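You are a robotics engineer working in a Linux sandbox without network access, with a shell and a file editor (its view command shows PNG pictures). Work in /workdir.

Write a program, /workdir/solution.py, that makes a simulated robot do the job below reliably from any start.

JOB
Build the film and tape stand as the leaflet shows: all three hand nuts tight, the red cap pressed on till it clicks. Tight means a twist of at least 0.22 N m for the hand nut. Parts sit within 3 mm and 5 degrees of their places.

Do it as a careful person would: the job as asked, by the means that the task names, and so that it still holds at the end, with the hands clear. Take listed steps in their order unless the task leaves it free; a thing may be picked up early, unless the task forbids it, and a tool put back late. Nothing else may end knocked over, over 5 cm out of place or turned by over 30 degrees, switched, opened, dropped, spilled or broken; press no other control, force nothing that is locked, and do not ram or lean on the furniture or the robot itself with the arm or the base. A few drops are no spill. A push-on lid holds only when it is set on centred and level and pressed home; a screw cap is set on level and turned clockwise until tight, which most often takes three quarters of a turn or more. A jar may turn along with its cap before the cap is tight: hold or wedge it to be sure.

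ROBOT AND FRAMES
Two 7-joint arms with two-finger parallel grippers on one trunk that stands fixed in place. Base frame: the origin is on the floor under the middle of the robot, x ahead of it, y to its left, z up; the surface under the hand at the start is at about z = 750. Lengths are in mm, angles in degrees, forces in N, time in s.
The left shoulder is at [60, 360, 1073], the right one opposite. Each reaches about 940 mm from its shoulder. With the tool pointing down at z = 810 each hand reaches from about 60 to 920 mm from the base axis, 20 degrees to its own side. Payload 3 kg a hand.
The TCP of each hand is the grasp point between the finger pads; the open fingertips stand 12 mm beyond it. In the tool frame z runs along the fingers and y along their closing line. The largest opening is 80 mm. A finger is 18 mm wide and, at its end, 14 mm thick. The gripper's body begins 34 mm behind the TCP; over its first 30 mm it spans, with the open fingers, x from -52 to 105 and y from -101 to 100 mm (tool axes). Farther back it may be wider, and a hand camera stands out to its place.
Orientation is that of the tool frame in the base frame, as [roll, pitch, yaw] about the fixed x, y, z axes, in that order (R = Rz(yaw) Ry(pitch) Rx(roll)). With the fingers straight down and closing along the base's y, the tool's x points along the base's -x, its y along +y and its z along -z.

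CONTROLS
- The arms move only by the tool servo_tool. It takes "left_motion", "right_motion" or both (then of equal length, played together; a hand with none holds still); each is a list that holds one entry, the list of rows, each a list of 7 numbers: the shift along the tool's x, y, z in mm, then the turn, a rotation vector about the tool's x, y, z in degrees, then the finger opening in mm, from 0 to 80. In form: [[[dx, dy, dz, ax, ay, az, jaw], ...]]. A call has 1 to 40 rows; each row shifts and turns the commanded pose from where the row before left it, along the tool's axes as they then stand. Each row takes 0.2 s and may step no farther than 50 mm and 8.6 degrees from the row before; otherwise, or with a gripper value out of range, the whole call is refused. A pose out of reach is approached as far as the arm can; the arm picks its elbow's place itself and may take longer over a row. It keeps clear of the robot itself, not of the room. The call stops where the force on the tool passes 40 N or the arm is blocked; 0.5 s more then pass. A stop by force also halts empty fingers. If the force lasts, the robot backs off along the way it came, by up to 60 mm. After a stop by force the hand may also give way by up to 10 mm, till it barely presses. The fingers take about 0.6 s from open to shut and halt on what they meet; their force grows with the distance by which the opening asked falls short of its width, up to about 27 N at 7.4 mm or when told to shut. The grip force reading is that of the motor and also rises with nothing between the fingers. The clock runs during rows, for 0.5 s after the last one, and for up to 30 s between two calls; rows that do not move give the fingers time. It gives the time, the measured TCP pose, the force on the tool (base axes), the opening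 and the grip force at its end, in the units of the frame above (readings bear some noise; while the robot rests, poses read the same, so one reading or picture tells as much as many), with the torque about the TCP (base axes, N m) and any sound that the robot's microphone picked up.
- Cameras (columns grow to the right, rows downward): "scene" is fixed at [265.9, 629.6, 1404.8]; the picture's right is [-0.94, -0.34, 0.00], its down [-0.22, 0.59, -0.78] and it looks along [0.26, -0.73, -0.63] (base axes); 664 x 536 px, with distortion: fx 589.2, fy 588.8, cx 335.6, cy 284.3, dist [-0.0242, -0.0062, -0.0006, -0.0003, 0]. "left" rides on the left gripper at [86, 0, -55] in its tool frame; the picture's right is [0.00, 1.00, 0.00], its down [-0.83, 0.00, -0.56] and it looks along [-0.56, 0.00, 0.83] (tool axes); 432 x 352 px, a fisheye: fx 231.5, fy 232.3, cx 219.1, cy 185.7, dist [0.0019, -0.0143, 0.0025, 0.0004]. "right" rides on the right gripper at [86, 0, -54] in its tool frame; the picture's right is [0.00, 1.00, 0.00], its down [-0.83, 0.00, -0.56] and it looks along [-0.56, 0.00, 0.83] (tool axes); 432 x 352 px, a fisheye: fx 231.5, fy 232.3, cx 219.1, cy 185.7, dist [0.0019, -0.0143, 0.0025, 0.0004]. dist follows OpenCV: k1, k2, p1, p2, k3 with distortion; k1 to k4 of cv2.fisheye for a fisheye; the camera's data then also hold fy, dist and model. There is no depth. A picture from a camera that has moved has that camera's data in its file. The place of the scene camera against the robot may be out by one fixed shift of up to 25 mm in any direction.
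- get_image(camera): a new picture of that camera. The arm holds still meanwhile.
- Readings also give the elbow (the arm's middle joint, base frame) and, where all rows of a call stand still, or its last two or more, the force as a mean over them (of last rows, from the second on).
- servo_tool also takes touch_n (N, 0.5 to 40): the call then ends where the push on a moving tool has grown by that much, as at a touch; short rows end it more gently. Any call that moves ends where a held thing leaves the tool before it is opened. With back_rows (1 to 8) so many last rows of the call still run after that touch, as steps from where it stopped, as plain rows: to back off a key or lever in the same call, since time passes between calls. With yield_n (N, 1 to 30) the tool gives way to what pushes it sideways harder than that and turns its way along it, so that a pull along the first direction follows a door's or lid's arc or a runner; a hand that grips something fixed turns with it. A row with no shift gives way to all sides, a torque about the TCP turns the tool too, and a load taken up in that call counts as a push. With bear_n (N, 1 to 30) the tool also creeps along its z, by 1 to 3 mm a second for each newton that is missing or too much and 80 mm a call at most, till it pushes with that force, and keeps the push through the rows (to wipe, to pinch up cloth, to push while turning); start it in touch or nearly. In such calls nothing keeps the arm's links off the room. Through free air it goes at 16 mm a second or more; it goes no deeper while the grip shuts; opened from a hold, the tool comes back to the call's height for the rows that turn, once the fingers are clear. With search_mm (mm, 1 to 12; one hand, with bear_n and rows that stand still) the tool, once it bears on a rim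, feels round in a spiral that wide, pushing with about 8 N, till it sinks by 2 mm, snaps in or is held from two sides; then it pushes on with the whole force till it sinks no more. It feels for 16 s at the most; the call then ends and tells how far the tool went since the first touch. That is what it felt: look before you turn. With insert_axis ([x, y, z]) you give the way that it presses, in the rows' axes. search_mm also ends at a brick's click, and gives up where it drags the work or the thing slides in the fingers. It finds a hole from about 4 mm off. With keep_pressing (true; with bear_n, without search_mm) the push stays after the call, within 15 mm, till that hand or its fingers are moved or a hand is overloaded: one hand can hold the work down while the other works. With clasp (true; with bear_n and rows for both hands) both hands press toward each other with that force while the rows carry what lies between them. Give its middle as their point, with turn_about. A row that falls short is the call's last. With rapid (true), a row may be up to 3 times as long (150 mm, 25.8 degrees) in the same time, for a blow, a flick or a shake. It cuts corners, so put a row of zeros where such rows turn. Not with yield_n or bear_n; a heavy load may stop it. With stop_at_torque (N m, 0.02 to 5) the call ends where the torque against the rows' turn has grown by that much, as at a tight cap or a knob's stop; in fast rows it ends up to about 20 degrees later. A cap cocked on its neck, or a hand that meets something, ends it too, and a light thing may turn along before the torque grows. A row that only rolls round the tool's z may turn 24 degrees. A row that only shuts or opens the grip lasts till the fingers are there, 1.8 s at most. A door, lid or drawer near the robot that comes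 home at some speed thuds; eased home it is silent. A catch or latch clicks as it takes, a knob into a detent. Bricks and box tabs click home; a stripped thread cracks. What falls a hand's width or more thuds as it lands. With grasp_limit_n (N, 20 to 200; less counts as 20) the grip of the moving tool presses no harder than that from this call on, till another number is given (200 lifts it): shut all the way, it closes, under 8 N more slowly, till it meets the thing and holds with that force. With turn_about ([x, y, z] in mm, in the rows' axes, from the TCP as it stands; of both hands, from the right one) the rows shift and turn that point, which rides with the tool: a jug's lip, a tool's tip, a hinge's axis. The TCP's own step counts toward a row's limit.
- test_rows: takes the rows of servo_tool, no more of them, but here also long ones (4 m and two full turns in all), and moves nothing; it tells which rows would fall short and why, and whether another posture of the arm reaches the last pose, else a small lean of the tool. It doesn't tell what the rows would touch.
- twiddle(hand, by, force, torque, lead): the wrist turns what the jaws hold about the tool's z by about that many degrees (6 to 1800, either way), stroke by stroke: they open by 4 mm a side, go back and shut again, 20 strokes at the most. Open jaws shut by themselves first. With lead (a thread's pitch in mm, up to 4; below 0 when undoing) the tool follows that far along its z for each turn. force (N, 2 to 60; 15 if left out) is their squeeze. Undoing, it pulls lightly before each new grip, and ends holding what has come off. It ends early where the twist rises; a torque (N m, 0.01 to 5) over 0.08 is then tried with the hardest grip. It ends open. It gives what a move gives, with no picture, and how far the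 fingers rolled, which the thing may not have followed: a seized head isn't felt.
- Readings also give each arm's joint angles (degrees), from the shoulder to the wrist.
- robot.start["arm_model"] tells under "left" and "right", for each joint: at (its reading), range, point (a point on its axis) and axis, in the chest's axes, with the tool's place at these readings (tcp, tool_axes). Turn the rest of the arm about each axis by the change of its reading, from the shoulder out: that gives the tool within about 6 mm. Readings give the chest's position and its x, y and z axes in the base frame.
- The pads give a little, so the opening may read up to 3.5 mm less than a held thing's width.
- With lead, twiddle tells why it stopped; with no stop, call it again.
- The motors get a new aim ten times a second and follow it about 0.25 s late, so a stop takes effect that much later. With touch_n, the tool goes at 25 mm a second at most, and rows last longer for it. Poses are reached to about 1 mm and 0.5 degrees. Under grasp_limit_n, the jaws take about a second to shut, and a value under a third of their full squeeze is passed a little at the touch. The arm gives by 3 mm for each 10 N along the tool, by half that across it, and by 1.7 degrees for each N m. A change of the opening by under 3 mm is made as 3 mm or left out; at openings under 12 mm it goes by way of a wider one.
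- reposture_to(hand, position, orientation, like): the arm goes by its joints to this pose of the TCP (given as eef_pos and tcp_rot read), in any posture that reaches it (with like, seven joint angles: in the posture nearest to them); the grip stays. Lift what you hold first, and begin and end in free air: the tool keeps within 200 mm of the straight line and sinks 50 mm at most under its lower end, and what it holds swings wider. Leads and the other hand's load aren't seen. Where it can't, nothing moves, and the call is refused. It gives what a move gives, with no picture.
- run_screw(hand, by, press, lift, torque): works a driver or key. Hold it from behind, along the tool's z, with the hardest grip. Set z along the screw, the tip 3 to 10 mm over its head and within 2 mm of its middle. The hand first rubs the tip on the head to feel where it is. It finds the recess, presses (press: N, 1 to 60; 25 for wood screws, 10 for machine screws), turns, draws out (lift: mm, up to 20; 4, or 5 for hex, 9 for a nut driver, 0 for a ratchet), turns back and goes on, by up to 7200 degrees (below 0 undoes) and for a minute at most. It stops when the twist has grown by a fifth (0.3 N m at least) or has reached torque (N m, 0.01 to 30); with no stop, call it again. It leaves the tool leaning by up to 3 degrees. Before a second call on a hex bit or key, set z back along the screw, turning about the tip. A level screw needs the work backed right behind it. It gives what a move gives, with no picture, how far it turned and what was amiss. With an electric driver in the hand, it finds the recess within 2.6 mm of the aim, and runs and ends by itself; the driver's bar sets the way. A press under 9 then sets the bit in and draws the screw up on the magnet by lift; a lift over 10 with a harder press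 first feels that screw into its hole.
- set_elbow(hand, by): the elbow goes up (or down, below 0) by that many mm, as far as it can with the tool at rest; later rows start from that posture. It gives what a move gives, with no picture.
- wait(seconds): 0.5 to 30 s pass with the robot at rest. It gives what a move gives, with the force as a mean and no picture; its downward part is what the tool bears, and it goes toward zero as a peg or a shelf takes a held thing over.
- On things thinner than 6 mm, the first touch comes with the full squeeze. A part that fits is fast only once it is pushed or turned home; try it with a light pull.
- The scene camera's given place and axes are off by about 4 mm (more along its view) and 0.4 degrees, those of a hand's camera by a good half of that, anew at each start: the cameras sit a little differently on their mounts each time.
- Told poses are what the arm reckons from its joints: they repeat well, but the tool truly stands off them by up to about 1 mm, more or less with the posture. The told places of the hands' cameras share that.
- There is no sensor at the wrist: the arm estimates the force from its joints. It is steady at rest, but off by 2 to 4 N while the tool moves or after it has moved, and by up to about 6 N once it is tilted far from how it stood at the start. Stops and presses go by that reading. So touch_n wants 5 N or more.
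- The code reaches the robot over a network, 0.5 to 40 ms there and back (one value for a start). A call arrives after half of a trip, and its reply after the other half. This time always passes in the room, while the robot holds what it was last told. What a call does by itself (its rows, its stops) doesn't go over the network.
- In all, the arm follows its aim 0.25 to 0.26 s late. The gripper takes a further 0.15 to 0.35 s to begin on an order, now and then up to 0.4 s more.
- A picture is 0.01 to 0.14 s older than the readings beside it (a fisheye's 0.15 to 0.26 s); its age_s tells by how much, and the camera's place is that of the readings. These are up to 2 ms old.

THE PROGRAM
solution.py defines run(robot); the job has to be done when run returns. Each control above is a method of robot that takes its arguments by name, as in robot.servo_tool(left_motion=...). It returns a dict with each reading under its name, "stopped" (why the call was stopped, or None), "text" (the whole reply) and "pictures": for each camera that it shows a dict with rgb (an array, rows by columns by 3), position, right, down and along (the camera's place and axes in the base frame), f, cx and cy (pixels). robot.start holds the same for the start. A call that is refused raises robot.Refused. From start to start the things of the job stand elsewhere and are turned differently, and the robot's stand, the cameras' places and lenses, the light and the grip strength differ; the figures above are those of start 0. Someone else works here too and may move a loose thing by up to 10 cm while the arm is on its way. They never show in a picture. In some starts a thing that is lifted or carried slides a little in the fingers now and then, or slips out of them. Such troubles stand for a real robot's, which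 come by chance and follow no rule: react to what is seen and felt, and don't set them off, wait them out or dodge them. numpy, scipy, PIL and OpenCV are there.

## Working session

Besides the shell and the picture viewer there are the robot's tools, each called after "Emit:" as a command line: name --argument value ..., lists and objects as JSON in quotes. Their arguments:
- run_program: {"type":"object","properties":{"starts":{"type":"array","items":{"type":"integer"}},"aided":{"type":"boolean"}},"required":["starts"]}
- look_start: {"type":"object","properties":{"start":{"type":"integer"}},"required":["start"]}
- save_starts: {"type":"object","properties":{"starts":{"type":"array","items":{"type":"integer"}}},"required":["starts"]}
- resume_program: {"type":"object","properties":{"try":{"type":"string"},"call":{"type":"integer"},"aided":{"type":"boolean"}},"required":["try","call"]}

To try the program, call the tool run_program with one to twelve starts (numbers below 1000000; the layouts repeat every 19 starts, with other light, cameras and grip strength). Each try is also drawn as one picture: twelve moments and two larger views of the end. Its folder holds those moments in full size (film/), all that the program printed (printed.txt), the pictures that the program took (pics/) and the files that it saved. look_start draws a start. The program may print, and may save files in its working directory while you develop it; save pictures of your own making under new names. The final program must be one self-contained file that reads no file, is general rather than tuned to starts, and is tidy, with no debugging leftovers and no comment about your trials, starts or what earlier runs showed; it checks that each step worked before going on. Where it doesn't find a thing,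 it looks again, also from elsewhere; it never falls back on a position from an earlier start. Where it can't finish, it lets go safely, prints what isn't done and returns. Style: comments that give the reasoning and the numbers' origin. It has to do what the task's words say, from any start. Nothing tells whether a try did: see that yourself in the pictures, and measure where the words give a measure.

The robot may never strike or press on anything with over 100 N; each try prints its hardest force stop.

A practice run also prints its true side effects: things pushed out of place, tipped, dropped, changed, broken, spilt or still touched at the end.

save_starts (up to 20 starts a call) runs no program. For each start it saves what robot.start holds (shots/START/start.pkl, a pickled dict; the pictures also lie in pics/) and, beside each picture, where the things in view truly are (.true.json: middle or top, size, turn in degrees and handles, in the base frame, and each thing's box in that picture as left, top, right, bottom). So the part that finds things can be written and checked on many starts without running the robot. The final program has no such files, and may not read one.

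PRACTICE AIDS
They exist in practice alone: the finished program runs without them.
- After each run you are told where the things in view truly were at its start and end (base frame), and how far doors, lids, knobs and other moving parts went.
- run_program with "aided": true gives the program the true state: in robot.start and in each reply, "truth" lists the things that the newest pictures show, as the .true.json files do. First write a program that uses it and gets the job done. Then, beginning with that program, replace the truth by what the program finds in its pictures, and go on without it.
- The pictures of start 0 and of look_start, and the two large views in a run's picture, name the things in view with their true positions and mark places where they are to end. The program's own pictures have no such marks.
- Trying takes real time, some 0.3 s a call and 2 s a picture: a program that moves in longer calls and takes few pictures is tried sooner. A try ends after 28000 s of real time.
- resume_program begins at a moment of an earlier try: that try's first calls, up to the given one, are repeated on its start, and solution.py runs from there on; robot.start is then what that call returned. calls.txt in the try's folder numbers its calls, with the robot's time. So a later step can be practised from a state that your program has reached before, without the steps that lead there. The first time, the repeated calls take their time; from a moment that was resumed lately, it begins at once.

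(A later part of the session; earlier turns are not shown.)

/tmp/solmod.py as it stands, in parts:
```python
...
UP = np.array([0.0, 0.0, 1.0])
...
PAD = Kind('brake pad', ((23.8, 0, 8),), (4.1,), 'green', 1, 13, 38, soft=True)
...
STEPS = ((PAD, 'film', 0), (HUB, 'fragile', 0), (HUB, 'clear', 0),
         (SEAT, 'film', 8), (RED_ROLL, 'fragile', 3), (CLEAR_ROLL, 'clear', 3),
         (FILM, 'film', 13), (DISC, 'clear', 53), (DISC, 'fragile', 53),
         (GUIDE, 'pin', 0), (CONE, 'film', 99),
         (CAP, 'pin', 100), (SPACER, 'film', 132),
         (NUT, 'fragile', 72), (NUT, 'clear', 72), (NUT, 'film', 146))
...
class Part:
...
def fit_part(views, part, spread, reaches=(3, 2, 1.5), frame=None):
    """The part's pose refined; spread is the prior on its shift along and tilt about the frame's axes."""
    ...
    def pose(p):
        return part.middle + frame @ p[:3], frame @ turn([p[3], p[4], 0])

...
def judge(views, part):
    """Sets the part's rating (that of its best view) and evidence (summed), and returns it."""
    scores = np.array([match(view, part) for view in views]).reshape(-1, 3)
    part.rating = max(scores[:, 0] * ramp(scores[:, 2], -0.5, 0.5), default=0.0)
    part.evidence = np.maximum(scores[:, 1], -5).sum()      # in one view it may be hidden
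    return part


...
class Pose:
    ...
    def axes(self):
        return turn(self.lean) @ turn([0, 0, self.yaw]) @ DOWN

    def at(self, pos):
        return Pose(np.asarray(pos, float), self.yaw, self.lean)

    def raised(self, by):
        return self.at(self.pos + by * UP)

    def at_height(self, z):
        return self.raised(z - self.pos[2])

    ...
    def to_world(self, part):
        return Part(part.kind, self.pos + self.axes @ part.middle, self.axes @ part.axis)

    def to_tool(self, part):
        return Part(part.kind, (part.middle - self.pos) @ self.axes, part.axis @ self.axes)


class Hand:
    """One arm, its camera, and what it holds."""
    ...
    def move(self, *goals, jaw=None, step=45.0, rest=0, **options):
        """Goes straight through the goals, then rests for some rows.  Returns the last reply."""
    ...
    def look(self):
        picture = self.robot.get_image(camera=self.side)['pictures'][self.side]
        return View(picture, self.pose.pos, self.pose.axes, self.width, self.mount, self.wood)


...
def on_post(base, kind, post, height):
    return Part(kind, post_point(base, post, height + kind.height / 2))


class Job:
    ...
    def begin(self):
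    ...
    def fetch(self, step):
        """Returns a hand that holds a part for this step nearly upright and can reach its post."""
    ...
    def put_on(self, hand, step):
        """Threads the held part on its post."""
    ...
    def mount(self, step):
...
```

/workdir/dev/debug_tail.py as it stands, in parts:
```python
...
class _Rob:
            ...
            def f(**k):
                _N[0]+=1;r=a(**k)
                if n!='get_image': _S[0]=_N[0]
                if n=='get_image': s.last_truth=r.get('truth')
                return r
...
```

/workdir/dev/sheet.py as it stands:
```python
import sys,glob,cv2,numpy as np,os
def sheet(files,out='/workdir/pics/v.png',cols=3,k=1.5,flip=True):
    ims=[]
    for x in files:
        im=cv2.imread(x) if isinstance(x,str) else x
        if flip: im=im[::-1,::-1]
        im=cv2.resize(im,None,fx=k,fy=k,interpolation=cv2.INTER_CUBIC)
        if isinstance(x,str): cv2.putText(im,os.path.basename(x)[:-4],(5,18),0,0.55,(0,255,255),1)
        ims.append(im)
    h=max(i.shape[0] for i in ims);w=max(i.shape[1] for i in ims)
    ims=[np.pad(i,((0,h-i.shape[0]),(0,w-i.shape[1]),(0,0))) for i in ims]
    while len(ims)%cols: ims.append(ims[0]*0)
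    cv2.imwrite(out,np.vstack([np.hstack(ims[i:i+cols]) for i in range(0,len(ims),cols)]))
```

```bash
cd /workdir && cat src/e_parts.py src/f_hand.py
```

```text
# ---------------------------------------------------------------------------------------------
# Finding and measuring parts
# ---------------------------------------------------------------------------------------------

@dataclass(eq=False)
class Part:
    kind: Kind
    middle: np.ndarray
    axis: np.ndarray = field(default_factory=UP.copy)
    rating: float = 0.0
    evidence: float = 0.0

    @property
    def frame(self):
        return turn(swing(UP, self.axis))

    @property
    def foot(self):
        return self.middle - self.axis * self.kind.height / 2

    @property
    def tilt(self):
        return angle_between(self.axis, UP)


def part_outline(view, kind, middle, frame):
    """Visible points and tangents in the part's own axes, about 2.5 pixels apart."""
    eye = (view.eye - middle) @ frame + UP * kind.height / 2
    points, tangents = round_outline(kind.tiers, kind.rings, eye, 2.5 * np.linalg.norm(eye) / view.focal[0])
    return points - UP * kind.height / 2, tangents


def fit_part(views, part, spread, reaches=(3, 2, 1.5), frame=None):
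    """The part's pose refined; spread is the prior on its shift along and tilt about the frame's axes."""
    frame = part.frame if frame is None else frame

    def pose(p):
        return part.middle + frame @ p[:3], frame @ turn([p[3], p[4], 0])

    def to_pixels(view, p, points):
        middle, axes = pose(p)
        return view.project(middle + points @ axes.T)

    p, _ = fit_outline(views, lambda view, p: part_outline(view, part.kind, *pose(p)), to_pixels,
                       np.zeros(5), spread, reaches)
    middle, axes = pose(p)
    return Part(part.kind, middle, axes[:, 2])


def match(view, part, shifts=((0, 0),)):
    """How well the part, moved by each of these pixel shifts, explains the picture.

    The rating adds the mean strength of the edges along the outline (about 0.7 on a real part)
    and half the step of its colour across the silhouette (about 0.4).  The evidence sums the same
    over all points, less what chance gives, so that the shape that explains the most wins.
    Also returns the share of the outline that is in view.
    """
    kind, frame = part.kind, part.frame
    points, tangents = part_outline(view, kind, part.middle, frame)
    pixels = view.project(part.middle + points @ frame.T)
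    normals = edge_normals(pixels, view.project(part.middle + (points + 0.2 * tangents) @ frame.T))
    eye = (view.eye - part.foot) @ frame
    inward = sum(side * ray_hits(kind.tiers, eye, eye + view.rays(pixels + 1.5 * side * normals) @ frame)
                 for side in (1, -1))
    moved = pixels + np.asarray(shifts, float)[:, None]
    shown = view.shows(moved)
    rim = inward != 0
    step, colour = 2.0 * (inward[:, None] * normals)[rim], view.colour(kind.colour)
    edges = (view.edge_strength(moved, normals) * shown).sum(1)
    rise = ((view.read(colour, moved[:, rim] + step) - view.read(colour, moved[:, rim] - step)) * shown[:, rim]).sum(1)
    count, rim_count = shown.sum(1), shown[:, rim].sum(1)
    rating = edges / np.maximum(count, 0.3 * len(rim)) + 0.5 * rise / np.maximum(rim_count, 0.3 * rim.sum() + 1)
    return rating, edges - 0.4 * count + 0.5 * (rise - 0.3 * rim_count), shown.mean(1)


def judge(views, part):
    """Sets the part's rating (that of its best view) and evidence (summed), and returns it."""
    scores = np.array([match(view, part) for view in views]).reshape(-1, 3)
    part.rating = max(scores[:, 0] * ramp(scores[:, 2], -0.5, 0.5), default=0.0)
    part.evidence = np.maximum(scores[:, 1], -5).sum()      # in one view it may be hidden
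    return part


def slide(view, part, reach):
    """The part moved level, by up to about reach mm, to where it matches the picture best."""
    while True:
        pixel = view.project(part.middle)
        span = reach * view.focal[0] / np.linalg.norm(part.middle - view.eye)
        step = max(1.0, span / 8)
        line = np.arange(-np.ceil(span / step), np.ceil(span / step) + 1) * step
        shifts = np.array(list(itertools.product(line, line)))
        best = shifts[np.argmax(match(view, part, shifts)[1])]
        part = Part(part.kind, view.on_level(pixel + best, part.middle[2]), part.axis)
        if step < 1.5:
            return part
        reach /= 3


def standing(kind, place):
    """A part upright at this place, its foot midway between the table and the board."""
    return Part(kind, np.array([place[0], place[1], TABLE_Z + BOARD / 2 + kind.height / 2]))


def guesses(view, kind):
    """Rough places for parts of this kind, from patches of their colour."""
    # The clear roll has nearly the wood's colour; it is found by its dark inside.
    colour = view.colour('black' if kind.colour == 'tan' else kind.colour)
    patches = cv2.morphologyEx(((colour > 0.5) & (view.free > 0)).astype(np.uint8), cv2.MORPH_OPEN,
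                               np.ones((2, 2), np.uint8))
    count, _, stats, centres = cv2.connectedComponentsWithStats(patches)
    for area, centre in zip(stats[1:count, cv2.CC_STAT_AREA], centres[1:count]):
        part = standing(kind, view.on_level(centre, TABLE_Z + BOARD / 2 + kind.height / 2))
        if np.linalg.norm(part.middle - view.eye) < 520:
            rim = view.project(part.middle + part_outline(view, kind, part.middle, np.eye(3))[0])
            expected = cv2.contourArea(cv2.convexHull(rim.astype(np.float32)))
            if (0.05 if kind.height > 40 else 0.2) * expected < area < 3.5 * expected:
                yield part


def settle(views, part):
    """The best pose near this one for a part that stands on the table, the board or the board's edge."""
    views = sorted((v for v in views if match(v, part)[2][0] > 0.3), key=lambda v: np.linalg.norm(v.eye - part.middle))[:4]
    starts = [part]
    if part.kind is FILM:       # its ends lie too far apart for one fit to find a lean of 10 degrees
        top = part.middle + part.axis * part.kind.height / 2
        for axis in (turn(10 * heading(a)) @ UP for a in range(0, 360, 60)):
            starts.append(Part(part.kind, top - axis * part.kind.height / 2 - 2 * UP, axis))
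    small = part.kind.radius < 20       # too small for a lean to show, and it rarely has one
    fits = [fit_part(views, p, (6, 6, 3, *[1.5 if small else 10] * 2), (5, 3, 2, 1.5, 1.5)) for p in starts]
    return max((judge(views, p) for p in fits), key=lambda p: p.evidence)


def overlap(a, b):
    return np.linalg.norm((a.middle - b.middle)[:2]) < 0.6 * (a.kind.radius + b.kind.radius)


def find_parts(views, wanted, allowed):
    """Up to wanted[kind] standing parts of each kind, at places that allowed(part, view) admits.

    All kinds compete for each place, so that a disc is not taken for a hub or a roll's shadow for a nut.
    """
    rough = []
    for view, kind in itertools.product(views, wanted):
        for guess in guesses(view, kind):
            if allowed(guess, view):
                part = slide(view, guess, 0.6 * kind.radius + 0.2 * kind.height + 4)
                part = judge([view], fit_part([view], part, (5, 5, 2, 3, 3), (3, 2)))
                if part.rating > 0.65:
                    rough.append(part)
    distinct = []
    for part in sorted(rough, key=lambda p: -p.rating):
        if not any(p.kind is part.kind and np.linalg.norm(p.middle - part.middle) < 9 for p in distinct):
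            distinct.append(part)
    found = []
    for part in sorted((settle(views, p) for p in distinct), key=lambda p: -p.evidence):
        room = sum(p.kind is part.kind for p in found) < wanted[part.kind]
        if room and part.rating > 0.75 and part.evidence > 0 and not any(overlap(part, p) for p in found):
            found.append(part)
    return found


# ---------------------------------------------------------------------------------------------
# The leaflet, as an obstacle
# ---------------------------------------------------------------------------------------------

def sheet_axes(sheet):
    """The middle of the leaflet's lower edge, and unit vectors along that edge, up its slope and back.

    sheet is (x, y, yaw, lean).
    """
    frame = turn([0, 0, sheet[2]]) @ turn([0, sheet[3], 0])
    return np.array([sheet[0], sheet[1], TABLE_Z + 1]), frame[:, 1], frame[:, 2], frame[:, 0]


def find_leaflet(views, base):
    """The pose of the white sheet behind the base, or None."""
    half = SHEET[0] / 2
    edge = [(across, 0, 1, 0) for across in np.arange(5 - half, half, 10)]
    edge += [(side * half, up, 0, side) for side in (1, -1) for up in np.arange(10, SHEET[1], 7)]
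    edge = np.array(edge)           # across, up, and the tangent's two parts
    inward = np.c_[-edge[:, 3], edge[:, 2]]

    def to_pixels(view, sheet, points):
        origin, across, up, _ = sheet_axes(sheet)
        return view.project(origin + points[:, :1] * across + points[:, 1:2] * up)

    def whiteness(sheet):
        total = 0.0
        for view in views:
            inside, outside = (to_pixels(view, sheet, edge[:, :2] + k * inward) for k in (5, -5))
            white = view.colour('white')
            total += ((view.read(white, inside) - view.read(white, outside)) * view.shows(inside) * view.shows(outside)).sum()
        return total

    # Search back from the base, then sideways, then the lean, twice over.
    sheet = np.array([*on_base(base, [230, 0, 0])[:2], base[3], 30.0])
    for axis, steps in 2 * ((0, np.arange(-100, 151, 4)), (1, np.arange(-200, 201, 4)), (3, np.arange(-12, 13, 3))):
        sheet = max((sheet + step * np.eye(4)[axis] for step in steps), key=whiteness)
    sheet, _ = fit_outline(views, lambda view, p: (edge[:, :2], edge[:, 2:]), to_pixels, sheet, (8, 8, 5, 5), (5, 3, 2))
    return sheet if whiteness(sheet) > 25 else None


def behind_leaflet(sheet, eye, point):
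    """Whether the sheet lies on the line of sight to this point: its drawings look like parts."""
    origin, across, up, back = sheet_axes(sheet)
    spot = eye + (point - eye) * ((origin - eye) @ back) / ((point - eye) @ back + 1e-9) - origin
    return (point - origin) @ back > -5 and abs(spot @ across) < SHEET[0] / 2 and spot @ up > -5


# ---------------------------------------------------------------------------------------------
# Moving a hand
# ---------------------------------------------------------------------------------------------

@dataclass(frozen=True, eq=False)
class Pose:
    """A tool pose: fingers down, turned by yaw (not wrapped), then leaned by a level rotation vector."""
    pos: np.ndarray
    yaw: float = 0.0
    lean: np.ndarray = field(default_factory=lambda: np.zeros(3))

    @classmethod
    def of(cls, pos, axes, near_yaw):
        lean = swing(-UP, axes[:, 2])
        flat = turn(-lean) @ axes @ DOWN
        yaw = np.degrees(np.arctan2(flat[1, 0], flat[0, 0]))
        return cls(np.asarray(pos, float), near_yaw + (yaw - near_yaw + 180) % 360 - 180, lean)

    @classmethod
    def pitched(cls, pos, yaw, pitch):
        """Turned about the closing line, so that the fingertips point away from the camera's side."""
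        return cls(np.asarray(pos, float), yaw, -pitch * heading(yaw + 90))

    @property
    def axes(self):
        return turn(self.lean) @ turn([0, 0, self.yaw]) @ DOWN

    def at(self, pos):
        return Pose(np.asarray(pos, float), self.yaw, self.lean)

    def raised(self, by):
        return self.at(self.pos + by * UP)

    def at_height(self, z):
        return self.raised(z - self.pos[2])

    def toward(self, goal, share):
        return Pose(*(a + share * (b - a) for a, b in
                      ((self.pos, goal.pos), (self.yaw, goal.yaw), (self.lean, goal.lean))))

    def steps_to(self, goal, length, angle):
        """Poses along the straight way to goal, at most this far and this many degrees apart."""
        turning = np.hypot(goal.yaw - self.yaw, np.linalg.norm(goal.lean - self.lean))
        count = max(1, int(np.ceil(max(np.linalg.norm(goal.pos - self.pos) / length, turning / angle))))
        return [self.toward(goal, (k + 1) / count) for k in range(count)]

    def to_world(self, part):
        return Part(part.kind, self.pos + self.axes @ part.middle, self.axes @ part.axis)

    def to_tool(self, part):
        return Part(part.kind, (part.middle - self.pos) @ self.axes, part.axis @ self.axes)


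class Hand:
    """One arm, its camera, and what it holds."""

    def __init__(self, robot, side):
        self.robot, self.side = robot, side
        self.sign = 1 if side == 'left' else -1
        self.shoulder = np.array([60.0, 360.0 * self.sign, 1073.0])
        self.mount = np.zeros(6)
        self.wood = np.array([0.15, 0.3, 0.0])      # a first guess, until the board is seen
        self.base = None        # the base's pose as this arm reckons it
        self.load = None        # the held part, in tool axes
        self.take(robot.start)
        self.aim, self.jaw = self.pose, min(80.0, self.width)

    def take(self, reply):
        """Keeps the readings of a reply."""
        pos = np.array(reply[self.side + '_eef_pos'], float)
        axes = Rotation.from_euler('xyz', reply[self.side + '_tcp_rot'], degrees=True).as_matrix()
        self.pose = Pose.of(pos, axes, self.bearing(pos) + self.sign * reply[self.side + '_joint angles'][6])
        self.width = reply[self.side + '_gripper_width']
        self.force = np.array(reply[self.side + '_force'], float)

    def bearing(self, pos):
        return np.degrees(np.arctan2(pos[1] - self.shoulder[1], pos[0] - self.shoulder[0]))

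    def wrist(self, pose):
        """The sixth joint's middle, 207 behind the TCP and 88 toward the shoulder, and that direction."""
        along = pose.axes[:, 2]
        back = self.shoulder - pose.pos
        inward = unit(back - (back @ along) * along)
        return pose.pos - 207 * along + 88 * inward, inward

    def spare_reach(self, pose):
        """The stretched arm puts the wrist 716 from the shoulder."""
        return 716 - np.linalg.norm(self.wrist(pose)[0] - self.shoulder)

    def spare_roll(self, pose):
        """The last joint goes from -209 to 119 degrees and reads about the yaw off the arm's bearing."""
        return 164 - abs(self.sign * (pose.yaw - self.bearing(pose.pos)) + 45)

    def yaws(self, pos, step):
        """The yaws that the last joint allows at this place, with 15 degrees to spare."""
        return self.bearing(pos) - 45 * self.sign + np.arange(-149, 150, step)

    def move(self, *goals, jaw=None, step=45.0, rest=0, **options):
        """Goes straight through the goals, then rests for some rows.  Returns the last reply."""
        self.jaw = float(np.clip(self.jaw if jaw is None else jaw, 0, 80))
        rows, here = [], self.aim
        for goal in goals:
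            for there in here.steps_to(goal, step, 7.5):
                shift = (there.pos - here.pos) @ here.axes
                rotation = Rotation.from_matrix(here.axes.T @ there.axes).as_rotvec(degrees=True)
                rows.append([*map(float, shift), *map(float, rotation), self.jaw])
                here = there
        rows += [[0.0] * 6 + [self.jaw]] * max(rest, 0 if rows else 1)
        for first in range(0, len(rows), 40):
            reply = self.robot.servo_tool(**{self.side + '_motion': [rows[first:first + 40]]}, **options)
            self.take(reply)
            if reply['stopped']:
                break
        # Rows count from the commanded pose, which a stop or a press sets back to where the tool is.
        astray = np.linalg.norm(self.pose.pos - here.pos) > 2 or np.abs(self.pose.axes - here.axes).max() > 0.025
        self.aim = self.pose if reply['stopped'] or astray or 'bear_n' in options else here
        return reply

    def twiddle(self, **options):
        reply = self.robot.twiddle(hand=self.side, **options)
        self.take(reply)
        self.aim, self.jaw = self.pose, self.width
        return reply

    def look(self):
        picture = self.robot.get_image(camera=self.side)['pictures'][self.side]
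        return View(picture, self.pose.pos, self.pose.axes, self.width, self.mount, self.wood)
```

```bash
cd /workdir && cat src/g_plan.py; cat /tmp/trk.py; cat /tmp/x2.py; cat dev/debug_tail.py dev/build.py dev/rv.py dev/lg dev/show.py
```

```text
# ---------------------------------------------------------------------------------------------
# Keeping clear of things
# ---------------------------------------------------------------------------------------------

# The rest of the hand as (low, high) boxes in tool axes, measured in pictures of it.
HAND_BOXES = (((-22, -101, -75), (22, 101, -34)),       # palm
              ((-26, -101, -110), (26, 101, -60)),
              ((-52, -16, -84), (-22, 16, -42)),        # cable box
              ((70, -16, -88), (112, 16, -46)),         # camera
              ((22, -12, -105), (82, 12, -66)),         # its bracket
              ((-46, -46, -290), (46, 46, -100)),       # wrist
              ((-88, -26, -150), (88, 26, -110)))       # the grip on the wrist


def surface(part):
    """Points about 7 mm apart on a part's flanks and upper faces, with a radius that closes the gaps."""
    points = []
    for radius, low, high in part.kind.tiers:
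        rings = [(radius, z) for z in np.linspace(low, high, int((high - low) / 12) + 2)]
        rings += [(r, high) for r in np.arange(radius - 9, part.kind.wall - 10 if part.kind.wall else 0, -9)]
        for r, z in rings:
            a = np.linspace(0, 2 * np.pi, int(r * 0.9) + 3, endpoint=False)
            points.append(np.c_[r * np.cos(a), r * np.sin(a), np.full(len(a), z)])
    points = part.foot + np.vstack(points) @ part.frame.T
    return np.c_[points, np.full(len(points), 1.0)]


def fixtures(base, posts, sheet):
    """Obstacle points (x, y, z, radius) of the plate, these posts and the leaflet."""
    plate = on_base(base, list(itertools.product(np.linspace(-PLATE[0], PLATE[0], 11),
                                                 np.linspace(-PLATE[1], PLATE[1], 30), [0])))
    points = [np.c_[plate, np.zeros(len(plate))]]
    for x, y, radius, height in posts:
        post = on_base(base, [(x, y, z) for z in np.arange(height - radius, 0, -6)])
        points.append(np.c_[post, np.full(len(post), radius)])
    if sheet is not None:
        origin, across, up, _ = sheet_axes(sheet)
        grid = np.array(list(itertools.product(np.linspace(-0.5, 0.5, 31), np.linspace(0, 1, 23)))) * SHEET
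        points.append(np.c_[origin + grid[:, :1] * across + grid[:, 1:] * up, np.full(len(grid), 3.0)])
    return np.vstack(points)


def box_gap(boxes, points, radii):
    low, high = np.moveaxis(np.array(boxes, float), 1, 0)
    outside = np.maximum(np.maximum(low - points[:, None], points[:, None] - high), 0)
    return (np.sqrt((outside ** 2).sum(-1)).min(1) - radii).min()


def rod_gap(start, end, radius, obstacles):
    along = end - start
    share = np.clip((obstacles[:, :3] - start) @ along / (along @ along), 0, 1)
    return (np.linalg.norm(obstacles[:, :3] - start - share[:, None] * along, axis=1) - obstacles[:, 3]).min() - radius


def clearance(hand, pose, jaw, obstacles, load=None):
    """The least distance, up to 40, of the hand, its forearm and its load from the obstacles and the board."""
    axes = pose.axes
    lowest = min((box_corners(*box) @ axes[2]).min() for box in HAND_BOXES[:4]) + pose.pos[2]
    gaps = [40.0, lowest - TABLE_Z - BOARD]
    near = obstacles[np.linalg.norm(obstacles[:, :3] - pose.pos + 70 * axes[:, 2], axis=1) < 230]
    if len(near):
        gaps.append(box_gap((*HAND_BOXES, *finger_boxes(jaw)), (near[:, :3] - pose.pos) @ axes, near[:, 3]))
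    wrist, inward = hand.wrist(pose)
    high = obstacles[obstacles[:, 2] > min(wrist[2], hand.shoulder[2]) - 120]
    if len(high):
        # The wrist's housings are about 100 thick; the elbow lies over the line to the shoulder.
        across, to_shoulder = np.cross(axes[:, 2], inward), unit(hand.shoulder - wrist)
        gaps += [rod_gap(wrist - 88 * inward, wrist, 48, high), rod_gap(wrist - 75 * across, wrist + 75 * across, 50, high),
                 rod_gap(wrist + 100 * to_shoulder, wrist + 350 * to_shoulder, 58, high)]
    if load is not None:
        part = pose.to_world(load)
        gaps.append(part.foot[2] - TABLE_Z - BOARD)
        if len(near):
            local = (near[:, :3] - part.middle) @ part.frame
            outside = np.c_[np.hypot(*local[:, :2].T) - part.kind.radius, abs(local[:, 2]) - part.kind.height / 2]
            gaps.append((np.linalg.norm(np.maximum(outside, 0), axis=1) - near[:, 3]).min())
    return min(gaps)


def shaft_clearance(hand, pose, jaw, obstacles, enough=3.0):
    """The clearance on the way straight down to this pose; stops early once it is not enough."""
    gap = 40.0
    for rise in (0, 25, 50, 80, 110, 140):
        gap = min(gap, clearance(hand, pose.raised(rise), jaw, obstacles))
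        if gap < enough:
            break
    return gap


def route(hand, goal, obstacles):
    """Waypoints to goal: up, across at the lowest height that clears everything by 14, and down."""
    start = hand.aim
    for z in np.arange(max(start.pos[2], goal.pos[2]), 1200, 12):
        across = [start.at_height(z), *start.at_height(z).steps_to(goal.at_height(z), 20, 10)]
        if all(clearance(hand, pose, hand.jaw, obstacles, hand.load) >= 14 for pose in across):
            break
    return [start.at_height(z), goal.at_height(z), goal]


def opening(kind):
    """The jaws' opening on the way to a grip: 10 mm of play on each side."""
    return min(80.0, kind.width + (31 if kind.soft else 22))


@dataclass(eq=False)
class Choice:
    cost: float
    hand: Hand
    pose: Pose


def strain(hand, pose):
    """A cost that keeps the arm from its stretched pose and its last joint from needless turns."""
    return 0.5 * max(0, 25 - hand.spare_reach(pose)) + 0.015 * abs(pose.yaw - hand.aim.yaw) \
        + 0.1 * max(0, 35 - hand.spare_roll(pose))


def best_pose(hand, options, jaw, obstacles):
    """The best Choice among (cost, pose) options that the arm reaches with 4 mm of clearance, or None."""
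    best = None
    options = [(cost + strain(hand, pose), pose) for cost, pose in options if hand.spare_reach(pose) >= 0]
    for cost, pose in sorted(options, key=lambda option: option[0]):
        if best is not None and cost >= best.cost:
            break
        gap = shaft_clearance(hand, pose, jaw, obstacles, 4.0)
        cost += 0.1 * max(0, 24 - gap) ** 2
        if gap >= 4 and (best is None or cost < best.cost):
            best = Choice(cost, hand, pose)
    return best


def grip_pose(part, yaw, pitch, side):
    """The tool on a part, along its axis but for the pitch; side picks a wide roll's wall."""
    kind = part.kind
    axes = part.frame @ Pose.pitched(np.zeros(3), yaw, pitch).axes
    # Pitched fingers dip a corner, 9 from their middle, and are raised by as much.
    dip = 12 * np.cos(np.radians(pitch)) + 9 * abs(np.sin(np.radians(pitch))) - 12
    height = kind.grip + (dip if kind.grip < 35 else 0)
    return Pose.of(part.foot + height * part.axis + side * kind.wall * axes[:, 1], axes, yaw)


def choose_grip(hand, part, obstacles):
    """The best grip on a standing part.  A pitch reaches farther, but the part must then be regripped."""
    options = [(0 if pitch == 0 else 40 + abs(pitch), grip_pose(part, yaw, pitch, side))
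               for pitch in (0, 8, -8, 14, -14, 20, -20, -26, -32, -38)
               for yaw in hand.yaws(part.middle, 10.6)
               for side in ((1, -1) if part.kind.wall else (1,))]
    return best_pose(hand, options, opening(part.kind), obstacles)


def holding_upright(load, foot, yaw):
    """The tool pose that stands the held part upright with its foot at this place."""
    axes = Pose(np.zeros(3), yaw).axes
    axes = turn(swing(axes @ load.axis, UP)) @ axes
    return Pose.of(foot - axes @ load.foot, axes, yaw)


from rv import *
import re,itertools,time
from solmod import *
def stand_outline(eye, mounted, screens):
    """Visible edges of the plate, the posts and the mounted parts, all in the plate's axes."""
    bodies=[(((r,0,h),),(),np.array([x,y,0.])) for x,y,r,h in POSTS.values()]+[(p.kind.tiers,p.kind.rings,p.foot) for p in mounted]
    groups=[base_outline(eye,())]
    for tiers,rings,foot in bodies:
        pts,tan=round_outline(tiers,rings,eye-foot,4.0);groups.append((pts+foot,tan))
    owner=np.concatenate([np.full(len(g[0]),k-1) for k,g in enumerate(groups)])
    points,tangents=map(np.vstack,zip(*groups))
    seen=np.ones(len(points),bool)
    for k,(tiers,_,foot) in enumerate(bodies):
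        seen&=(owner==k)|~ray_hits(tiers,eye-foot,points-foot,shrink=0.2,stop_short=True)
    return points[seen],tangents[seen],owner[seen]
def track(view,base,steps,screens,post=None):
    mounted=[Part(k,np.array([*POSTS[p][:2],h+k.height/2])) for k,p,h in steps]
    def outline(view,p,only=None):
        pts,tan,own=stand_outline((view.eye-p[:3])@turn([0,0,p[3]]),mounted,screens)
        seen=~hidden(screens,view.eye,on_base(p,pts))
        if only is not None: seen&=own==only
        return pts[seen],tan[seen]
    pts,tan=outline(view,base)
    w=on_base(base,pts);n=edge_normals(view.project(w),view.project(on_base(base,pts+.2*tan)))
    line=np.arange(-15,15.1,1.5);sh=np.array([(x,y,0) for x in line for y in line])
    pix=view.project(w+sh[:,None]);sc=((view.edge_strength(pix,n)-.2)*view.shows(pix)).sum(1)
    start=base+[*sh[sc.argmax()],0]
    tp=lambda view,p,points:view.project(on_base(p,points))
    p,sup=fit_outline([view],outline,tp,start,(2,2,1,.7),(4,2.5,1.5,1.5))
    q=p
    if post:
        k=list(POSTS).index(post)
        q,sup2=fit_outline([view],lambda v,p:outline(v,p,k),tp,p,(.7,.7,.01,.001),(2,1.5))
    return p,sup[0],q
def events(run):
    L=log(run);step=0;out=[];last=None;ld=None
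    for line in open(f'/workdir/runs/{run}/printed.txt'):
        m=re.match(r'STEP (\d+)',line)
        if m: step=int(m[1]);ld=None
        m=re.match(r'  load v(\d+) foot=\[(.*?)\] ax=\[(.*?)\]',line)
        if m: ld=(int(m[1]),np.array(m[2].split(),float))
        m=re.match(r'  base v(\d+) \[(.*)\]',line)
        if m:
            i=int(m[1]);last=dict(i=i,d=L[i],step=step,old=np.array(m[2].split(),float),foot=ld[1] if ld and ld[0]==i else None);out.append(last)
        m=re.match(r'    [lr] t=\d+ c\d+ jaw \[(.*?)\]',line)
        if m and last and last['foot'] is not None and 'end' not in last and last['step']==step: last['end']=np.array(m[1].split(),float)
    return out
if __name__=='__main__':
  for run in sys.argv[1:]:
    base=None
    for e in events(run):
        d=e['d'];v=V(d);st=STEPS[e['step']];steps=STEPS[:e['step']+(d['load'] is None)]
        base=d['base'] if base is None else base
        t=time.time();base,sup,q=track(v,base,steps,[held(d)] if d['load'] else [],st[1])
        s=f"{e['step']:2} v{e['i']} {d['side'][0]} {st[0].name[:10]:10} old{e['old'].round(1)} new{base.round(1)} sup{sup[0]:.2f} {sup[1]}"
        if 'end' in e:
            true=(e['end']+d['R']@e['foot'])[:2];R=d['R'][:2,:2]
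            s+='  err(tool) '+' '.join(str(((post_point(b,st[1],0)[:2]-true)@R).round(1)) for b in (e['old'],base,q))
        if 'end' in e or run.endswith('28') and e['step']>12: print(s)
def build(self):
    self.begin()
    self.mount(STEPS[2])
    step=(PAD,'clear',53);hand=self.fetch(step);self.put_on(hand,step)
    hand.move(jaw=56,rest=3);hand.load=None
    ref=hand.aim;top=hand.base[2]+84.5;X=ref.axes[:,0];Y=ref.axes[:,1]
    def regrip():
        hand.move(ref.at_height(hand.base[2]+53+13.5),step=5,rest=2);hand.move(jaw=0,grasp_limit_n=20)
        p=hand.pose.pos.copy();hand.move(hand.aim.at_height(top+13.5+4),step=5,rest=1);return p
    def foot(p): return round(hand.pose.pos[2]-(p[2]-hand.base[2]-53)-top,2)
    def probe(p,dx,dy):
        hand.move(ref.at(p+dx*X+dy*Y).at_height(top+13.5+6),rest=1)
        hand.move(hand.aim.raised(-9),step=1,touch_n=5)
        e=(hand.pose.pos-p)@ref.axes
        print('PROBE',dx,dy,'actual',e[:2].round(2),'foot',foot(p),hand.force[2],hand.width)
    p=regrip()
    for dx,dy in ((-.3,.6),(.3,.6),(-.3,0),(-1,.6),(-.3,1.3),(1,.6),(-.3,-.5),(-1.7,.6)):
        probe(p,dx,dy)
        for jaw,dz in ((0,1),(40,.3),(43,.3),(46,.3),(46,3),(46,9)):
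            r=hand.move(hand.aim.raised(-dz),jaw=jaw,step=1,rest=4)
            print('  EASE',jaw,((hand.pose.pos-p)@ref.axes)[:2].round(1),foot(p),hand.force,hand.width,r['right_gripper_force'],(r['stopped'] or '')[:60])
        hand.look()
        hand.move(jaw=52,rest=5);v=hand.look()
        r=judge([v],on_post(hand.base,*step)).rating;print('RELEASE',round(r,2))
        if r<.6: break
        hand.move(jaw=56);p=regrip()
Job.build=build
Hand.move=_mv


# ======== DEV ONLY ========
import pickle as _pk, time as _tm, traceback as _tb, os as _os
np.set_printoptions(precision=1, suppress=True, linewidth=220)
_LOG=[];_S=[0];_T=[0,0];_N=[0]
def _f(p): return f'{p.kind.name} m={p.middle} ax={np.round(p.axis*57.3,1)[:2]} r={p.rating:.2f}'
_mv=Hand.move
def _move(self,*g,**o):
    r=_mv(self,*g,**o);_T[0]=r['time_s']
    if o.get('touch_n') or o.get('bear_n') or r['stopped'] or r.get('heard') or not g:
        print(f"    {self.side[0]} t={r['time_s']:.0f} c{_N[0]} {'touch' if o.get('touch_n') else 'search' if o.get('search_mm') else 'bear' if o.get('bear_n') else 'move' if g else 'jaw'} {self.pose.pos} y{self.pose.yaw:.0f} F{self.force} w{self.width} g{r[self.side+'_gripper_force']}",(r['stopped'] or '')[-60:],r.get('heard') or '')
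    return r
Hand.move=_move
_tw=Hand.twiddle
def _twid(self,**o):
    r=_tw(self,**o);print(f"    twiddle t={r['time_s']:.0f} c{_N[0]}",self.pose.pos,r.get('fingers rolled'),r.get('strokes'),r[self.side+'_wrist_torque'],r['stopped'],r.get('heard') or '');return r
Hand.twiddle=_twid
_lk=Hand.look
def _look(self):
    v=_lk(self);v.n=len(_LOG)
    _LOG.append(dict(side=self.side,pic=v.picture,pos=v.tcp,R=v.axes,jaw=self.width,mount=self.mount,wood=self.wood,base=self.base,call=_N[0],
        load=self.load and (self.load.kind.name,self.load.middle.copy(),self.load.axis.copy()),truth=getattr(self.robot,'last_truth',None)))
    return v
Hand.look=_look
def _wrap(name,show):
    f=getattr(Job,name)
    def g(self,*a,**k):
        r=f(self,*a,**k);show(self,r,*a);return r
    setattr(Job,name,g)
_wrap('begin',lambda j,r:print('BEGIN',[(h.base,h.mount.round(2)) for h in j.hands],j.sheet,len(j.loose),'c',_N[0]))
_wrap('survey',lambda j,r:print('SURVEY',[_f(p) for p in j.loose]))
_wrap('approach',lambda j,r,p,s:print(f'  grip v{len(_LOG)-1} {r[0].side} {_f(p)} tcp={r[2].pos} yaw={r[2].yaw:.0f} lean={r[2].lean[:2]} spare={r[0].spare_reach(r[2]):.0f}'))
_wrap('measure_load',lambda j,r,h,v:print(f'  load v{v.n} foot={h.load.foot} ax={np.round(h.load.axis*57.3,1)[:2]} r={judge([v],h.pose.to_world(h.load)).rating:.2f}'))
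_wrap('check_base',lambda j,r,h,v:print(f'  base v{v.n}',h.base.round(1)))
_mt=Job.mount
def _mount(self,step,*a):
    print(f'STEP {len(self.done)} {step[0].name} {step[1]} t={_T[0]:.0f} c{_N[0]} cpu={_tm.process_time():.0f} resume@{_S[0]}');_save(self);return _mt(self,step,*a)
Job.mount=_mount
def _save(j):
    if not _os.path.exists('overview.pkl'): _pk.dump([(v.picture,v.tcp,v.axes,80,np.zeros(6),v.wood) for v in j.overview],open('overview.pkl','wb'))
    _pk.dump(dict(h=[(h.mount,h.wood,h.base,h.jaw) for h in j.hands],act=j.hands.index(j.active),sheet=j.sheet,n=len(j.done),
        loose=[(p.kind.name,p.middle,p.axis) for p in j.loose]),open(f'state{_S[0]}.pkl','wb'))
def _restore(j,run,call):
    d=_pk.load(open(f'/workdir/runs/{run}/state{call}.pkl','rb'));K={k.name:k for k in KINDS};_N[0]=_S[0]=call
    for h,v in zip(j.hands,d['h']): h.mount,h.wood,h.base,h.jaw=v
    j.active=j.hands[d['act']];j.sheet=d['sheet'];j.done=list(STEPS[:d['n']]);j.loose=[Part(K[n],m,a) for n,m,a in d['loose']]
    j.overview=[View(*v) for v in _pk.load(open(f'/workdir/runs/{run}/overview.pkl','rb'))]
class _Rob:
    def __init__(s,r): s._r=r
    def __getattr__(s,n):
        a=getattr(s._r,n)
        if n in('servo_tool','get_image','twiddle','test_rows','wait','reposture_to','set_elbow'):
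            def f(**k):
                _N[0]+=1;r=a(**k)
                if n!='get_image': _S[0]=_N[0]
                if n=='get_image': s.last_truth=r.get('truth')
                return r
            return f
        return a
_run=run
def run(robot):
    try: _run(_Rob(robot))
    except Exception: _tb.print_exc(file=__import__('sys').stdout)
    finally: _pk.dump(_LOG,open('views.pkl','wb'));print('END t',_T[0],'calls',_N[0],'pics',len(_LOG),'cpu',round(_tm.process_time()))
import glob,sys
src=''.join(open(f).read() for f in sorted(glob.glob('/workdir/src/*.py')))
if 'final' not in sys.argv: src+=open('/workdir/dev/debug_tail.py').read()
for extra in sys.argv[1:]:
    if extra.endswith('.py'): src+=open(extra).read()
    if '@' in extra:
        run,call=extra.split('@');src+=f'\nJob.begin=lambda j:_restore(j,"{run}",{call})\n'
    if extra.startswith('n='): src+=f'\nSTEPS=STEPS[:{extra[2:]}]\n'
open('/workdir/solution.py','w').write(src);compile(src,'s','exec');print(src.count('\n'),'lines')
import sys,pickle,cv2,numpy as np
sys.path.insert(0,'/workdir/dev')
from lib import *
from sheet import sheet
S=load();K={k.name:k for k in S.KINDS}
def log(run): return pickle.load(open(f'/workdir/runs/{run}/views.pkl','rb'))
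def V(d): return S.View(d['pic'],d['pos'],d['R'],d['jaw'],d['mount'],d['wood'])
def held(d,load=None):
    n,m,a=load or d['load'];return S.Part(K[n],d['pos']+d['R']@m,d['R']@a)
def px(v,p): return v.project(p.middle+S.part_outline(v,p.kind,p.middle,p.frame)[0]@p.frame.T)
def crop(v,p,parts=(),h=55,k=4,gain=1):
    im=draw(v,[u for q in parts for u in px(v,q)],k=k,box=(v.project(p.middle),h))
    return (255*(im/255.)**(1/gain)).astype(np.uint8)
#!/bin/bash
sed -e 's/ose now lies on the row.*/ T/' -e 's/d from two sides.*/ TWO/' -e 's/ng left the tool.*/ LEFT/' /workdir/runs/$1/printed.txt | cut -c1-${W:-150} | awk -v a="^STEP ${2:-0} " -v b="^STEP ${3:-99} " 'BEGIN{p=(a=="^STEP 0 ")} $0~a{p=1} $0~b{p=0} p'
import sys,pickle,cv2,numpy as np
sys.path.insert(0,'/workdir/dev')
from sheet import sheet
run=sys.argv[1];L=pickle.load(open(f'/workdir/runs/{run}/views.pkl','rb'))
idx=[int(x) for x in sys.argv[2].split(',')]
crop=len(sys.argv)>3
ims=[]
for i in idx:
    im=L[i]['pic']['rgb'][...,::-1].copy()
    if crop: im=im[110:330,110:330].copy()
    k=float(sys.argv[3]) if crop else 1.2
    im=cv2.resize(im,None,fx=k,fy=k,interpolation=cv2.INTER_CUBIC)[::-1,::-1].copy()
    cv2.putText(im,f'v{i}',(5,18),0,0.6,(0,255,255),2);ims.append(im)
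sheet(ims,cols=3,k=1,flip=False)
```

```bash
cd /workdir && ls runs/ && dev/lg 021_start10 0 99 | tail -50; ls runs/021_start10 runs/021_start10/film
```

```text
002_start1
003_start11
004_start11
005_start11
006_start9
007_start9
008_start9
009_start9
010_start9
011_start9
012_start9
013_start19
013_start21
013_start22
013_start24
013_start26
013_start27
013_start32
013_start37
014_start10
015_start10
016_start10
017_start10
018_start10
019_start25
019_start28
019_start29
020_start10
021_start10
STEP 0 tape hub clear t=0 c39 cpu=1 resume@39
  grip v0 left tape hub m=[528.4 355.5 781.9] ax=[0. 0.] r=0.00 tcp=[528.4 355.5 809.4] yaw=-4 lean=[ 0. -0.] spare=331
  load v1 foot=[ 1.   0.5 54.3] ax=[-0.4 -0.1] r=1.03
  load v2 foot=[ 0.9  0.3 54.6] ax=[-0.3 -0.1] r=1.03
  base v2 [522.2 -40.  766.   -0.1]
  base v3 [522.6 -40.3 766.1  -0.1]
RISE -0.46893833139642993
  grip v4 right brake pad m=[ 762.4 -411.2  757.7] ax=[10.1  0.3] r=0.00 tcp=[ 764.  -411.1  766.6] yaw=146 lean=[-0.3 10.2] spare=55
  load v5 foot=[ 0.1  1.1 13.6] ax=[0.  0.1] r=0.69
  load v6 foot=[ 0.   1.  13.6] ax=[-0.1  0.2] r=0.62
  base v6 [521.5 -41.7 766.   -0. ]
PROBE -0.3 0.6 actual [-0.1  0.7] foot -1.6 1.2 0.0
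  EASE 0 [-0.1  0.7] -1.6 [0.3 1.  3.7] 0.0 18.9 
  EASE 40 [-0.3  0.6] -2.5 [0.6 1.5 0.8] 40.0 0.0 
  EASE 43 [-0.3  0.6] -3.4 [0.8 1.7 0.9] 42.9 0.1 
  EASE 46 [-0.3  0.6] -3.4 [0.5 1.5 1. ] 46.0 0.0 
  EASE 46 [ 0.  -0.2] -5.8 [0.1 1.3 0.8] 46.0 0.0 
  EASE 46 [ 0.3 -0. ] -15.6 [-0.7  2.1  1. ] 46.0 0.1 
RELEASE 0.51
END t 0 calls 84 pics 9 cpu 5
runs/021_start10:
calls.txt
film
film.png
overview.pkl
pics
printed.txt
solution.py
state39.pkl
views.pkl

runs/021_start10/film:
00_58s.png
01_66s.png
02_72s.png
03_78s.png
04_88s.png
05_96s.png
06_110s.png
07_115s.png
08_123s.png
09_132s.png
10_140s.png
11_145s.png
```

View /workdir/start0/pics/000_scene.png

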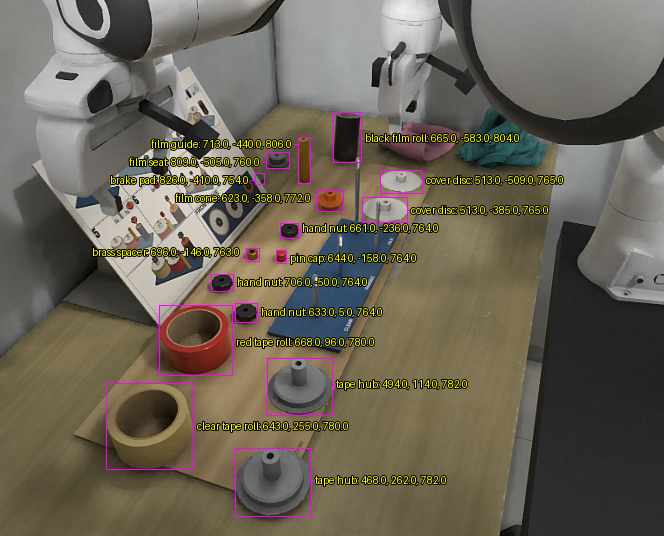

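```bash
cd /workdir && tail -32 runs/021_start10/calls.txt | cut -c1-220; python3 dev/show.py 021_start10 6,7,8 2
```

```text
53 89.4 s servo_tool
54 90.8 s servo_tool
55 92.5 s servo_tool
56 92.5 s get_image
57 96.0 s servo_tool
58 102.8 s servo_tool
59 102.8 s get_image
60 104.2 s servo_tool
61 106.3 s servo_tool
62 108.0 s servo_tool
63 109.5 s servo_tool
64 109.6 s get_image
65 114.1 s servo_tool
66 114.1 s get_image
67 115.4 s servo_tool
68 116.8 s servo_tool
69 121.0 s servo_tool
70 122.6 s servo_tool
71 124.9 s servo_tool
72 126.1 s servo_tool
73 128.1 s servo_tool
74 129.0 s servo_tool
75 131.6 s servo_tool
76 133.1 s servo_tool
77 135.2 s servo_tool
78 136.8 s servo_tool
79 138.3 s servo_tool
80 140.3 s servo_tool
81 143.4 s servo_tool
82 143.4 s get_image
83 145.4 s servo_tool
84 145.4 s get_image
```

View /workdir/pics/v.png

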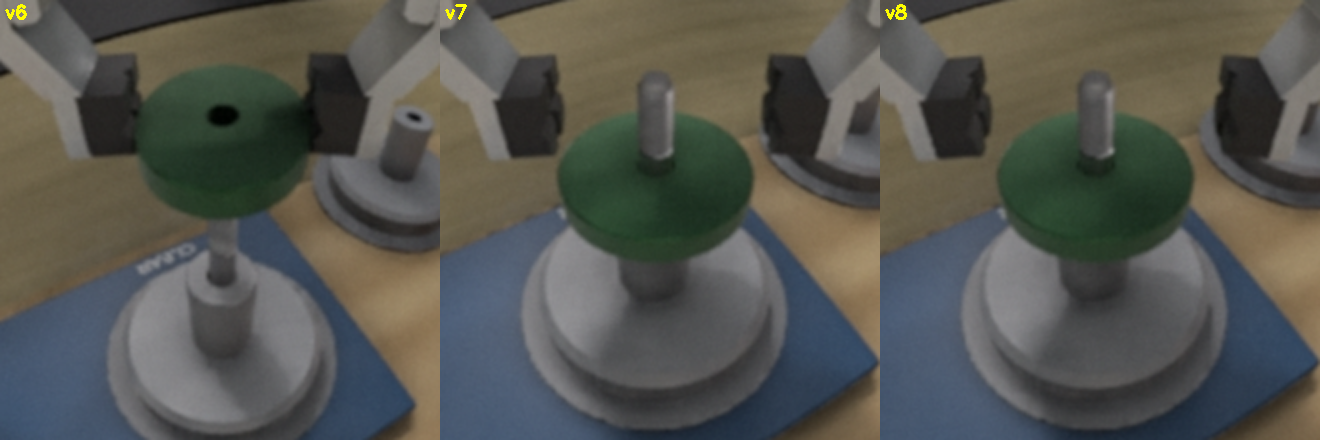

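```bash
cd /workdir && cat > /tmp/x2.py <<'EOF'
def build(self):
    self.begin()
    self.mount(STEPS[2])
    step=(PAD,'clear',53);hand=self.fetch(step);self.put_on(hand,step)
    hand.move(jaw=56,rest=3);hand.load=None
    ref=hand.aim;top=hand.base[2]+84.5;X=ref.axes[:,0];Y=ref.axes[:,1]
    def regrip():
        hand.move(ref.at_height(hand.base[2]+53+13.5),step=5,rest=2);hand.move(jaw=46,rest=4)
        p=hand.pose.pos.copy();r=hand.move(hand.aim.at_height(top+13.5+4),step=4,rest=1)
        print('  UP',hand.width,r['right_gripper_force'],(r['stopped'] or '')[:60]);return p
    def foot(p): return round(hand.pose.pos[2]-(p[2]-hand.base[2]-53)-top,2)
    def load(tag):
        v=hand.look();hand.load=Part(PAD,np.array([0,0,9.5]),np.array([0,0,-1.]))
        fits=[judge([v],fit_part([v],Part(PAD,hand.pose.to_world(hand.load).middle+h*UP),(1,1,4,3,3),(7,4,2.5,1.5))) for h in (-20,-10,0,5,10,15)]
        b=max(fits,key=lambda f:f.evidence);t=hand.pose.to_tool(b);hand.load=None
        print('   ',tag,'v',v.n,t.foot,(t.axis*57.3)[:2],round(b.rating,2));return t
    p=regrip();load('start')
    for dx,dy in ((0,0),(.7,0),(0,.7),(-.7,0),(0,-.7),(1.3,0),(0,1.3),(-1.3,0),(0,-1.3),(2,0),(0,2)):
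        hand.move(ref.at(p+dx*X+dy*Y).at_height(top+13.5+3),rest=2)
        e=((hand.pose.pos-p)@ref.axes)[:2].round(2)
        r=hand.move(hand.aim.raised(-9),step=.7,rest=1)
        print('TRY',dx,dy,e,((hand.pose.pos-p)@ref.axes)[:2].round(2),foot(p),hand.force,hand.width,(r['stopped'] or '')[:60])
        t=load('after')
        hand.move(jaw=52,rest=5);v=hand.look()
        r=judge([v],fit_part([v],on_post(hand.base,*step),(1,1,2,1,1))).rating;print('  RELEASE',v.n,round(r,2))
        if r<.6: break
        hand.move(jaw=56);p=regrip()
Job.build=build
Hand.move=_mv
EOF
python3 dev/build.py /tmp/x2.py 016_start10@39
```

```text
1490 lines
```

Emit:
resume_program --try "016_start10" --call 39

```text
start 10: the program ran to its end; ended at 253 s after 112 calls; force stops 0; side effects: none; picture: runs/022_start10/film.png
truly, at the start (base frame, mm): tape hub middle [477.0, 210.0, 782.0], turned -89.0 degrees; clear tape roll middle [706.0, 355.0, 780.0], turned -149.0 degrees; cover disc middle [513.0, -285.0, 765.0], turned -90.0 degrees; tape hub middle [529.0, 355.0, 782.0], turned -19.0 degrees; red tape roll middle [646.0, 205.0, 780.0], turned -89.0 degrees; cover disc middle [514.0, -447.0, 765.0], turned 108.0 degrees; brake pad middle [763.0, -410.0, 758.0], turned -83.0 degrees; film seat middle [633.0, -345.0, 766.0], turned -90.0 degrees; black film roll middle [658.0, -432.0, 806.0], turned -90.0 degrees; film cone middle [623.0, -258.0, 772.0], turned -90.0 degrees; brass spacer middle [669.0, 117.0, 763.0], turned -147.0 degrees; film guide middle [713.0, -340.0, 806.0], turned -90.0 degrees; pin cap middle [647.0, -124.0, 764.0], turned -104.0 degrees; hand nut middle [717.0, 28.0, 764.0], turned 180.0 degrees; hand nut middle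 [643.0, 45.0, 764.0], turned 26.0 degrees; hand nut middle [708.0, -45.0, 764.0], turned -40.0 degrees
truly, at the end (base frame, mm): tape hub middle [477.0, 210.0, 782.0], turned -89.0 degrees; clear tape roll middle [706.0, 355.0, 780.0], turned -149.0 degrees; cover disc middle [513.0, -285.0, 765.0], turned -90.0 degrees; tape hub middle [524.0, 75.0, 792.0], turned -57.0 degrees; red tape roll middle [646.0, 205.0, 780.0], turned -89.0 degrees; cover disc middle [514.0, -447.0, 765.0], turned 108.0 degrees; brake pad middle [524.0, 79.0, 851.0], turned -71.0 degrees; film seat middle [633.0, -345.0, 766.0], turned -90.0 degrees; black film roll middle [658.0, -432.0, 806.0], turned -90.0 degrees; film cone middle [623.0, -258.0, 772.0], turned -90.0 degrees; brass spacer middle [669.0, 117.0, 763.0], turned -147.0 degrees; film guide middle [713.0, -340.0, 806.0], turned -90.0 degrees; pin cap middle [647.0, -124.0, 764.0], turned -104.0 degrees; hand nut middle [717.0, 28.0, 764.0], turned 180.0 degrees; hand nut middle [643.0, 45.0, 764.0], turned 26.0 degrees; hand nut middle [708.0, -45.0, 764.0], turned -40.0 degrees
STEP 0 tape hub clear t=0 c39 cpu=1 resume@39
  grip v0 left tape hub m=[528.7 355.3 781.9] ax=[0. 0.] r=0.00 tcp=[528.7 355.3 809.4] yaw=-4 lean=[ 0. -0.] spare=331
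  load v1 foot=[ 1.3  0.3 54.9] ax=[-0.2 -0. ] r=1.02
  load v2 foot=[ 1.4  0.1 54.7] ax=[-0.2  0. ] r=1.03
  base v2 [522.3 -40.  766.1  -0.1]
  base v3 [522.6 -40.1 766.1  -0. ]
RISE -0.7587522985011219
  grip v4 right brake pad m=[ 761.6 -411.   757.9] ax=[10.2  0.1] r=0.00 tcp=[ 763.2 -411.   766.7] yaw=146 lean=[-0.1 10.3] spare=55
  load v5 foot=[ 0.3  0.9 14.6] ax=[-0.1  0.2] r=0.73
  load v6 foot=[ 0.4  0.8 14.6] ax=[-0.   0.2] r=0.64
  base v6 [521.7 -41.8 766.    0.1]
  UP 46.3 0.2 
    start v 7 [-0.2  0.1 32.9] [-0.1  0.7] 0.15
TRY 0 0 [ 0.3 -0.3] [ 0.5 -0.1] -6.8 [0.5 0.4 2.2] 46.3 
    after v 8 [-0.4  0.9 37.6] [ 0.4 -0.2] 0.97
  RELEASE 9 1.0
  UP 45.8 0.1 
TRY 0.7 0 [ 1.3 -0.7] [ 0.9 -0.8] -6.1 [-0.6  1.   2.2] 45.8 
    after v 10 [-0.5  3.1 37.5] [ 0.  -0.5] 0.95
  RELEASE 11 0.97
  UP 45.8 0.1 
TRY 0 0.7 [0.2 0.5] [0.2 0.4] -3.2 [0.5 1.1 2. ] 45.8 
    after v 12 [ 0.   1.1 34.4] [-0.8  1.3] 0.5
  RELEASE 13 0.99
  UP 45.8 0.1 
TRY -0.7 0 [ 0.4 -0.6] [ 0.1 -1.1] -7.1 [-0.2  1.9  2.9] 45.8 
    after v 14 [-0.3  1.7 33.6] [0.  1.3] 0.4
  RELEASE 15 0.98
  UP 45.8 0.1 
TRY 0 -0.7 [-0.  -0.1] [-0.  -0.2] -7.2 [1.6 1.1 1.5] 45.8 
    after v 16 [-0.1  1.6 38.2] [ 0.6 -0.3] 0.97
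  RELEASE 17 0.98
  UP 45.8 0.1 
TRY 1.3 0 [1.7 0.4] [1.6 0. ] -6.2 [-1.   1.2  2. ] 45.8 
    after v 18 [-0.8  0.2 37.8] [-0.1  0.2] 0.96
  RELEASE 19 0.98
  UP 46.3 0.8 
TRY 0 1.3 [0. 1.] [0.1 1. ] -7.2 [-0.3  0.9  1.6] 46.3 
    after v 20 [ 0.4  1.  14.5] [0.6 1.2] 1.0
  RELEASE 21 1.0
  UP 46.0 0.2 
TRY -1.3 0 [-1.2 -0.6] [-1.2 -0.5] -6.0 [0.  0.8 1.2] 46.0 
    after v 22 [ 0.1  0.4 34.9] [0.5 2.2] 0.47
  RELEASE 23 0.99
  UP 44.5 1.7 
TRY 0 -1.3 [-0.2 -2.3] [-0.3 -1.9] -4.8 [1.  1.5 5.7] 44.7 
    after v 24 [-0.1  0.8  7.5] [ 0.  -0.3] 1.05
  RELEASE 25 0.08
END t 0 calls 151 pics 26 cpu 6
```

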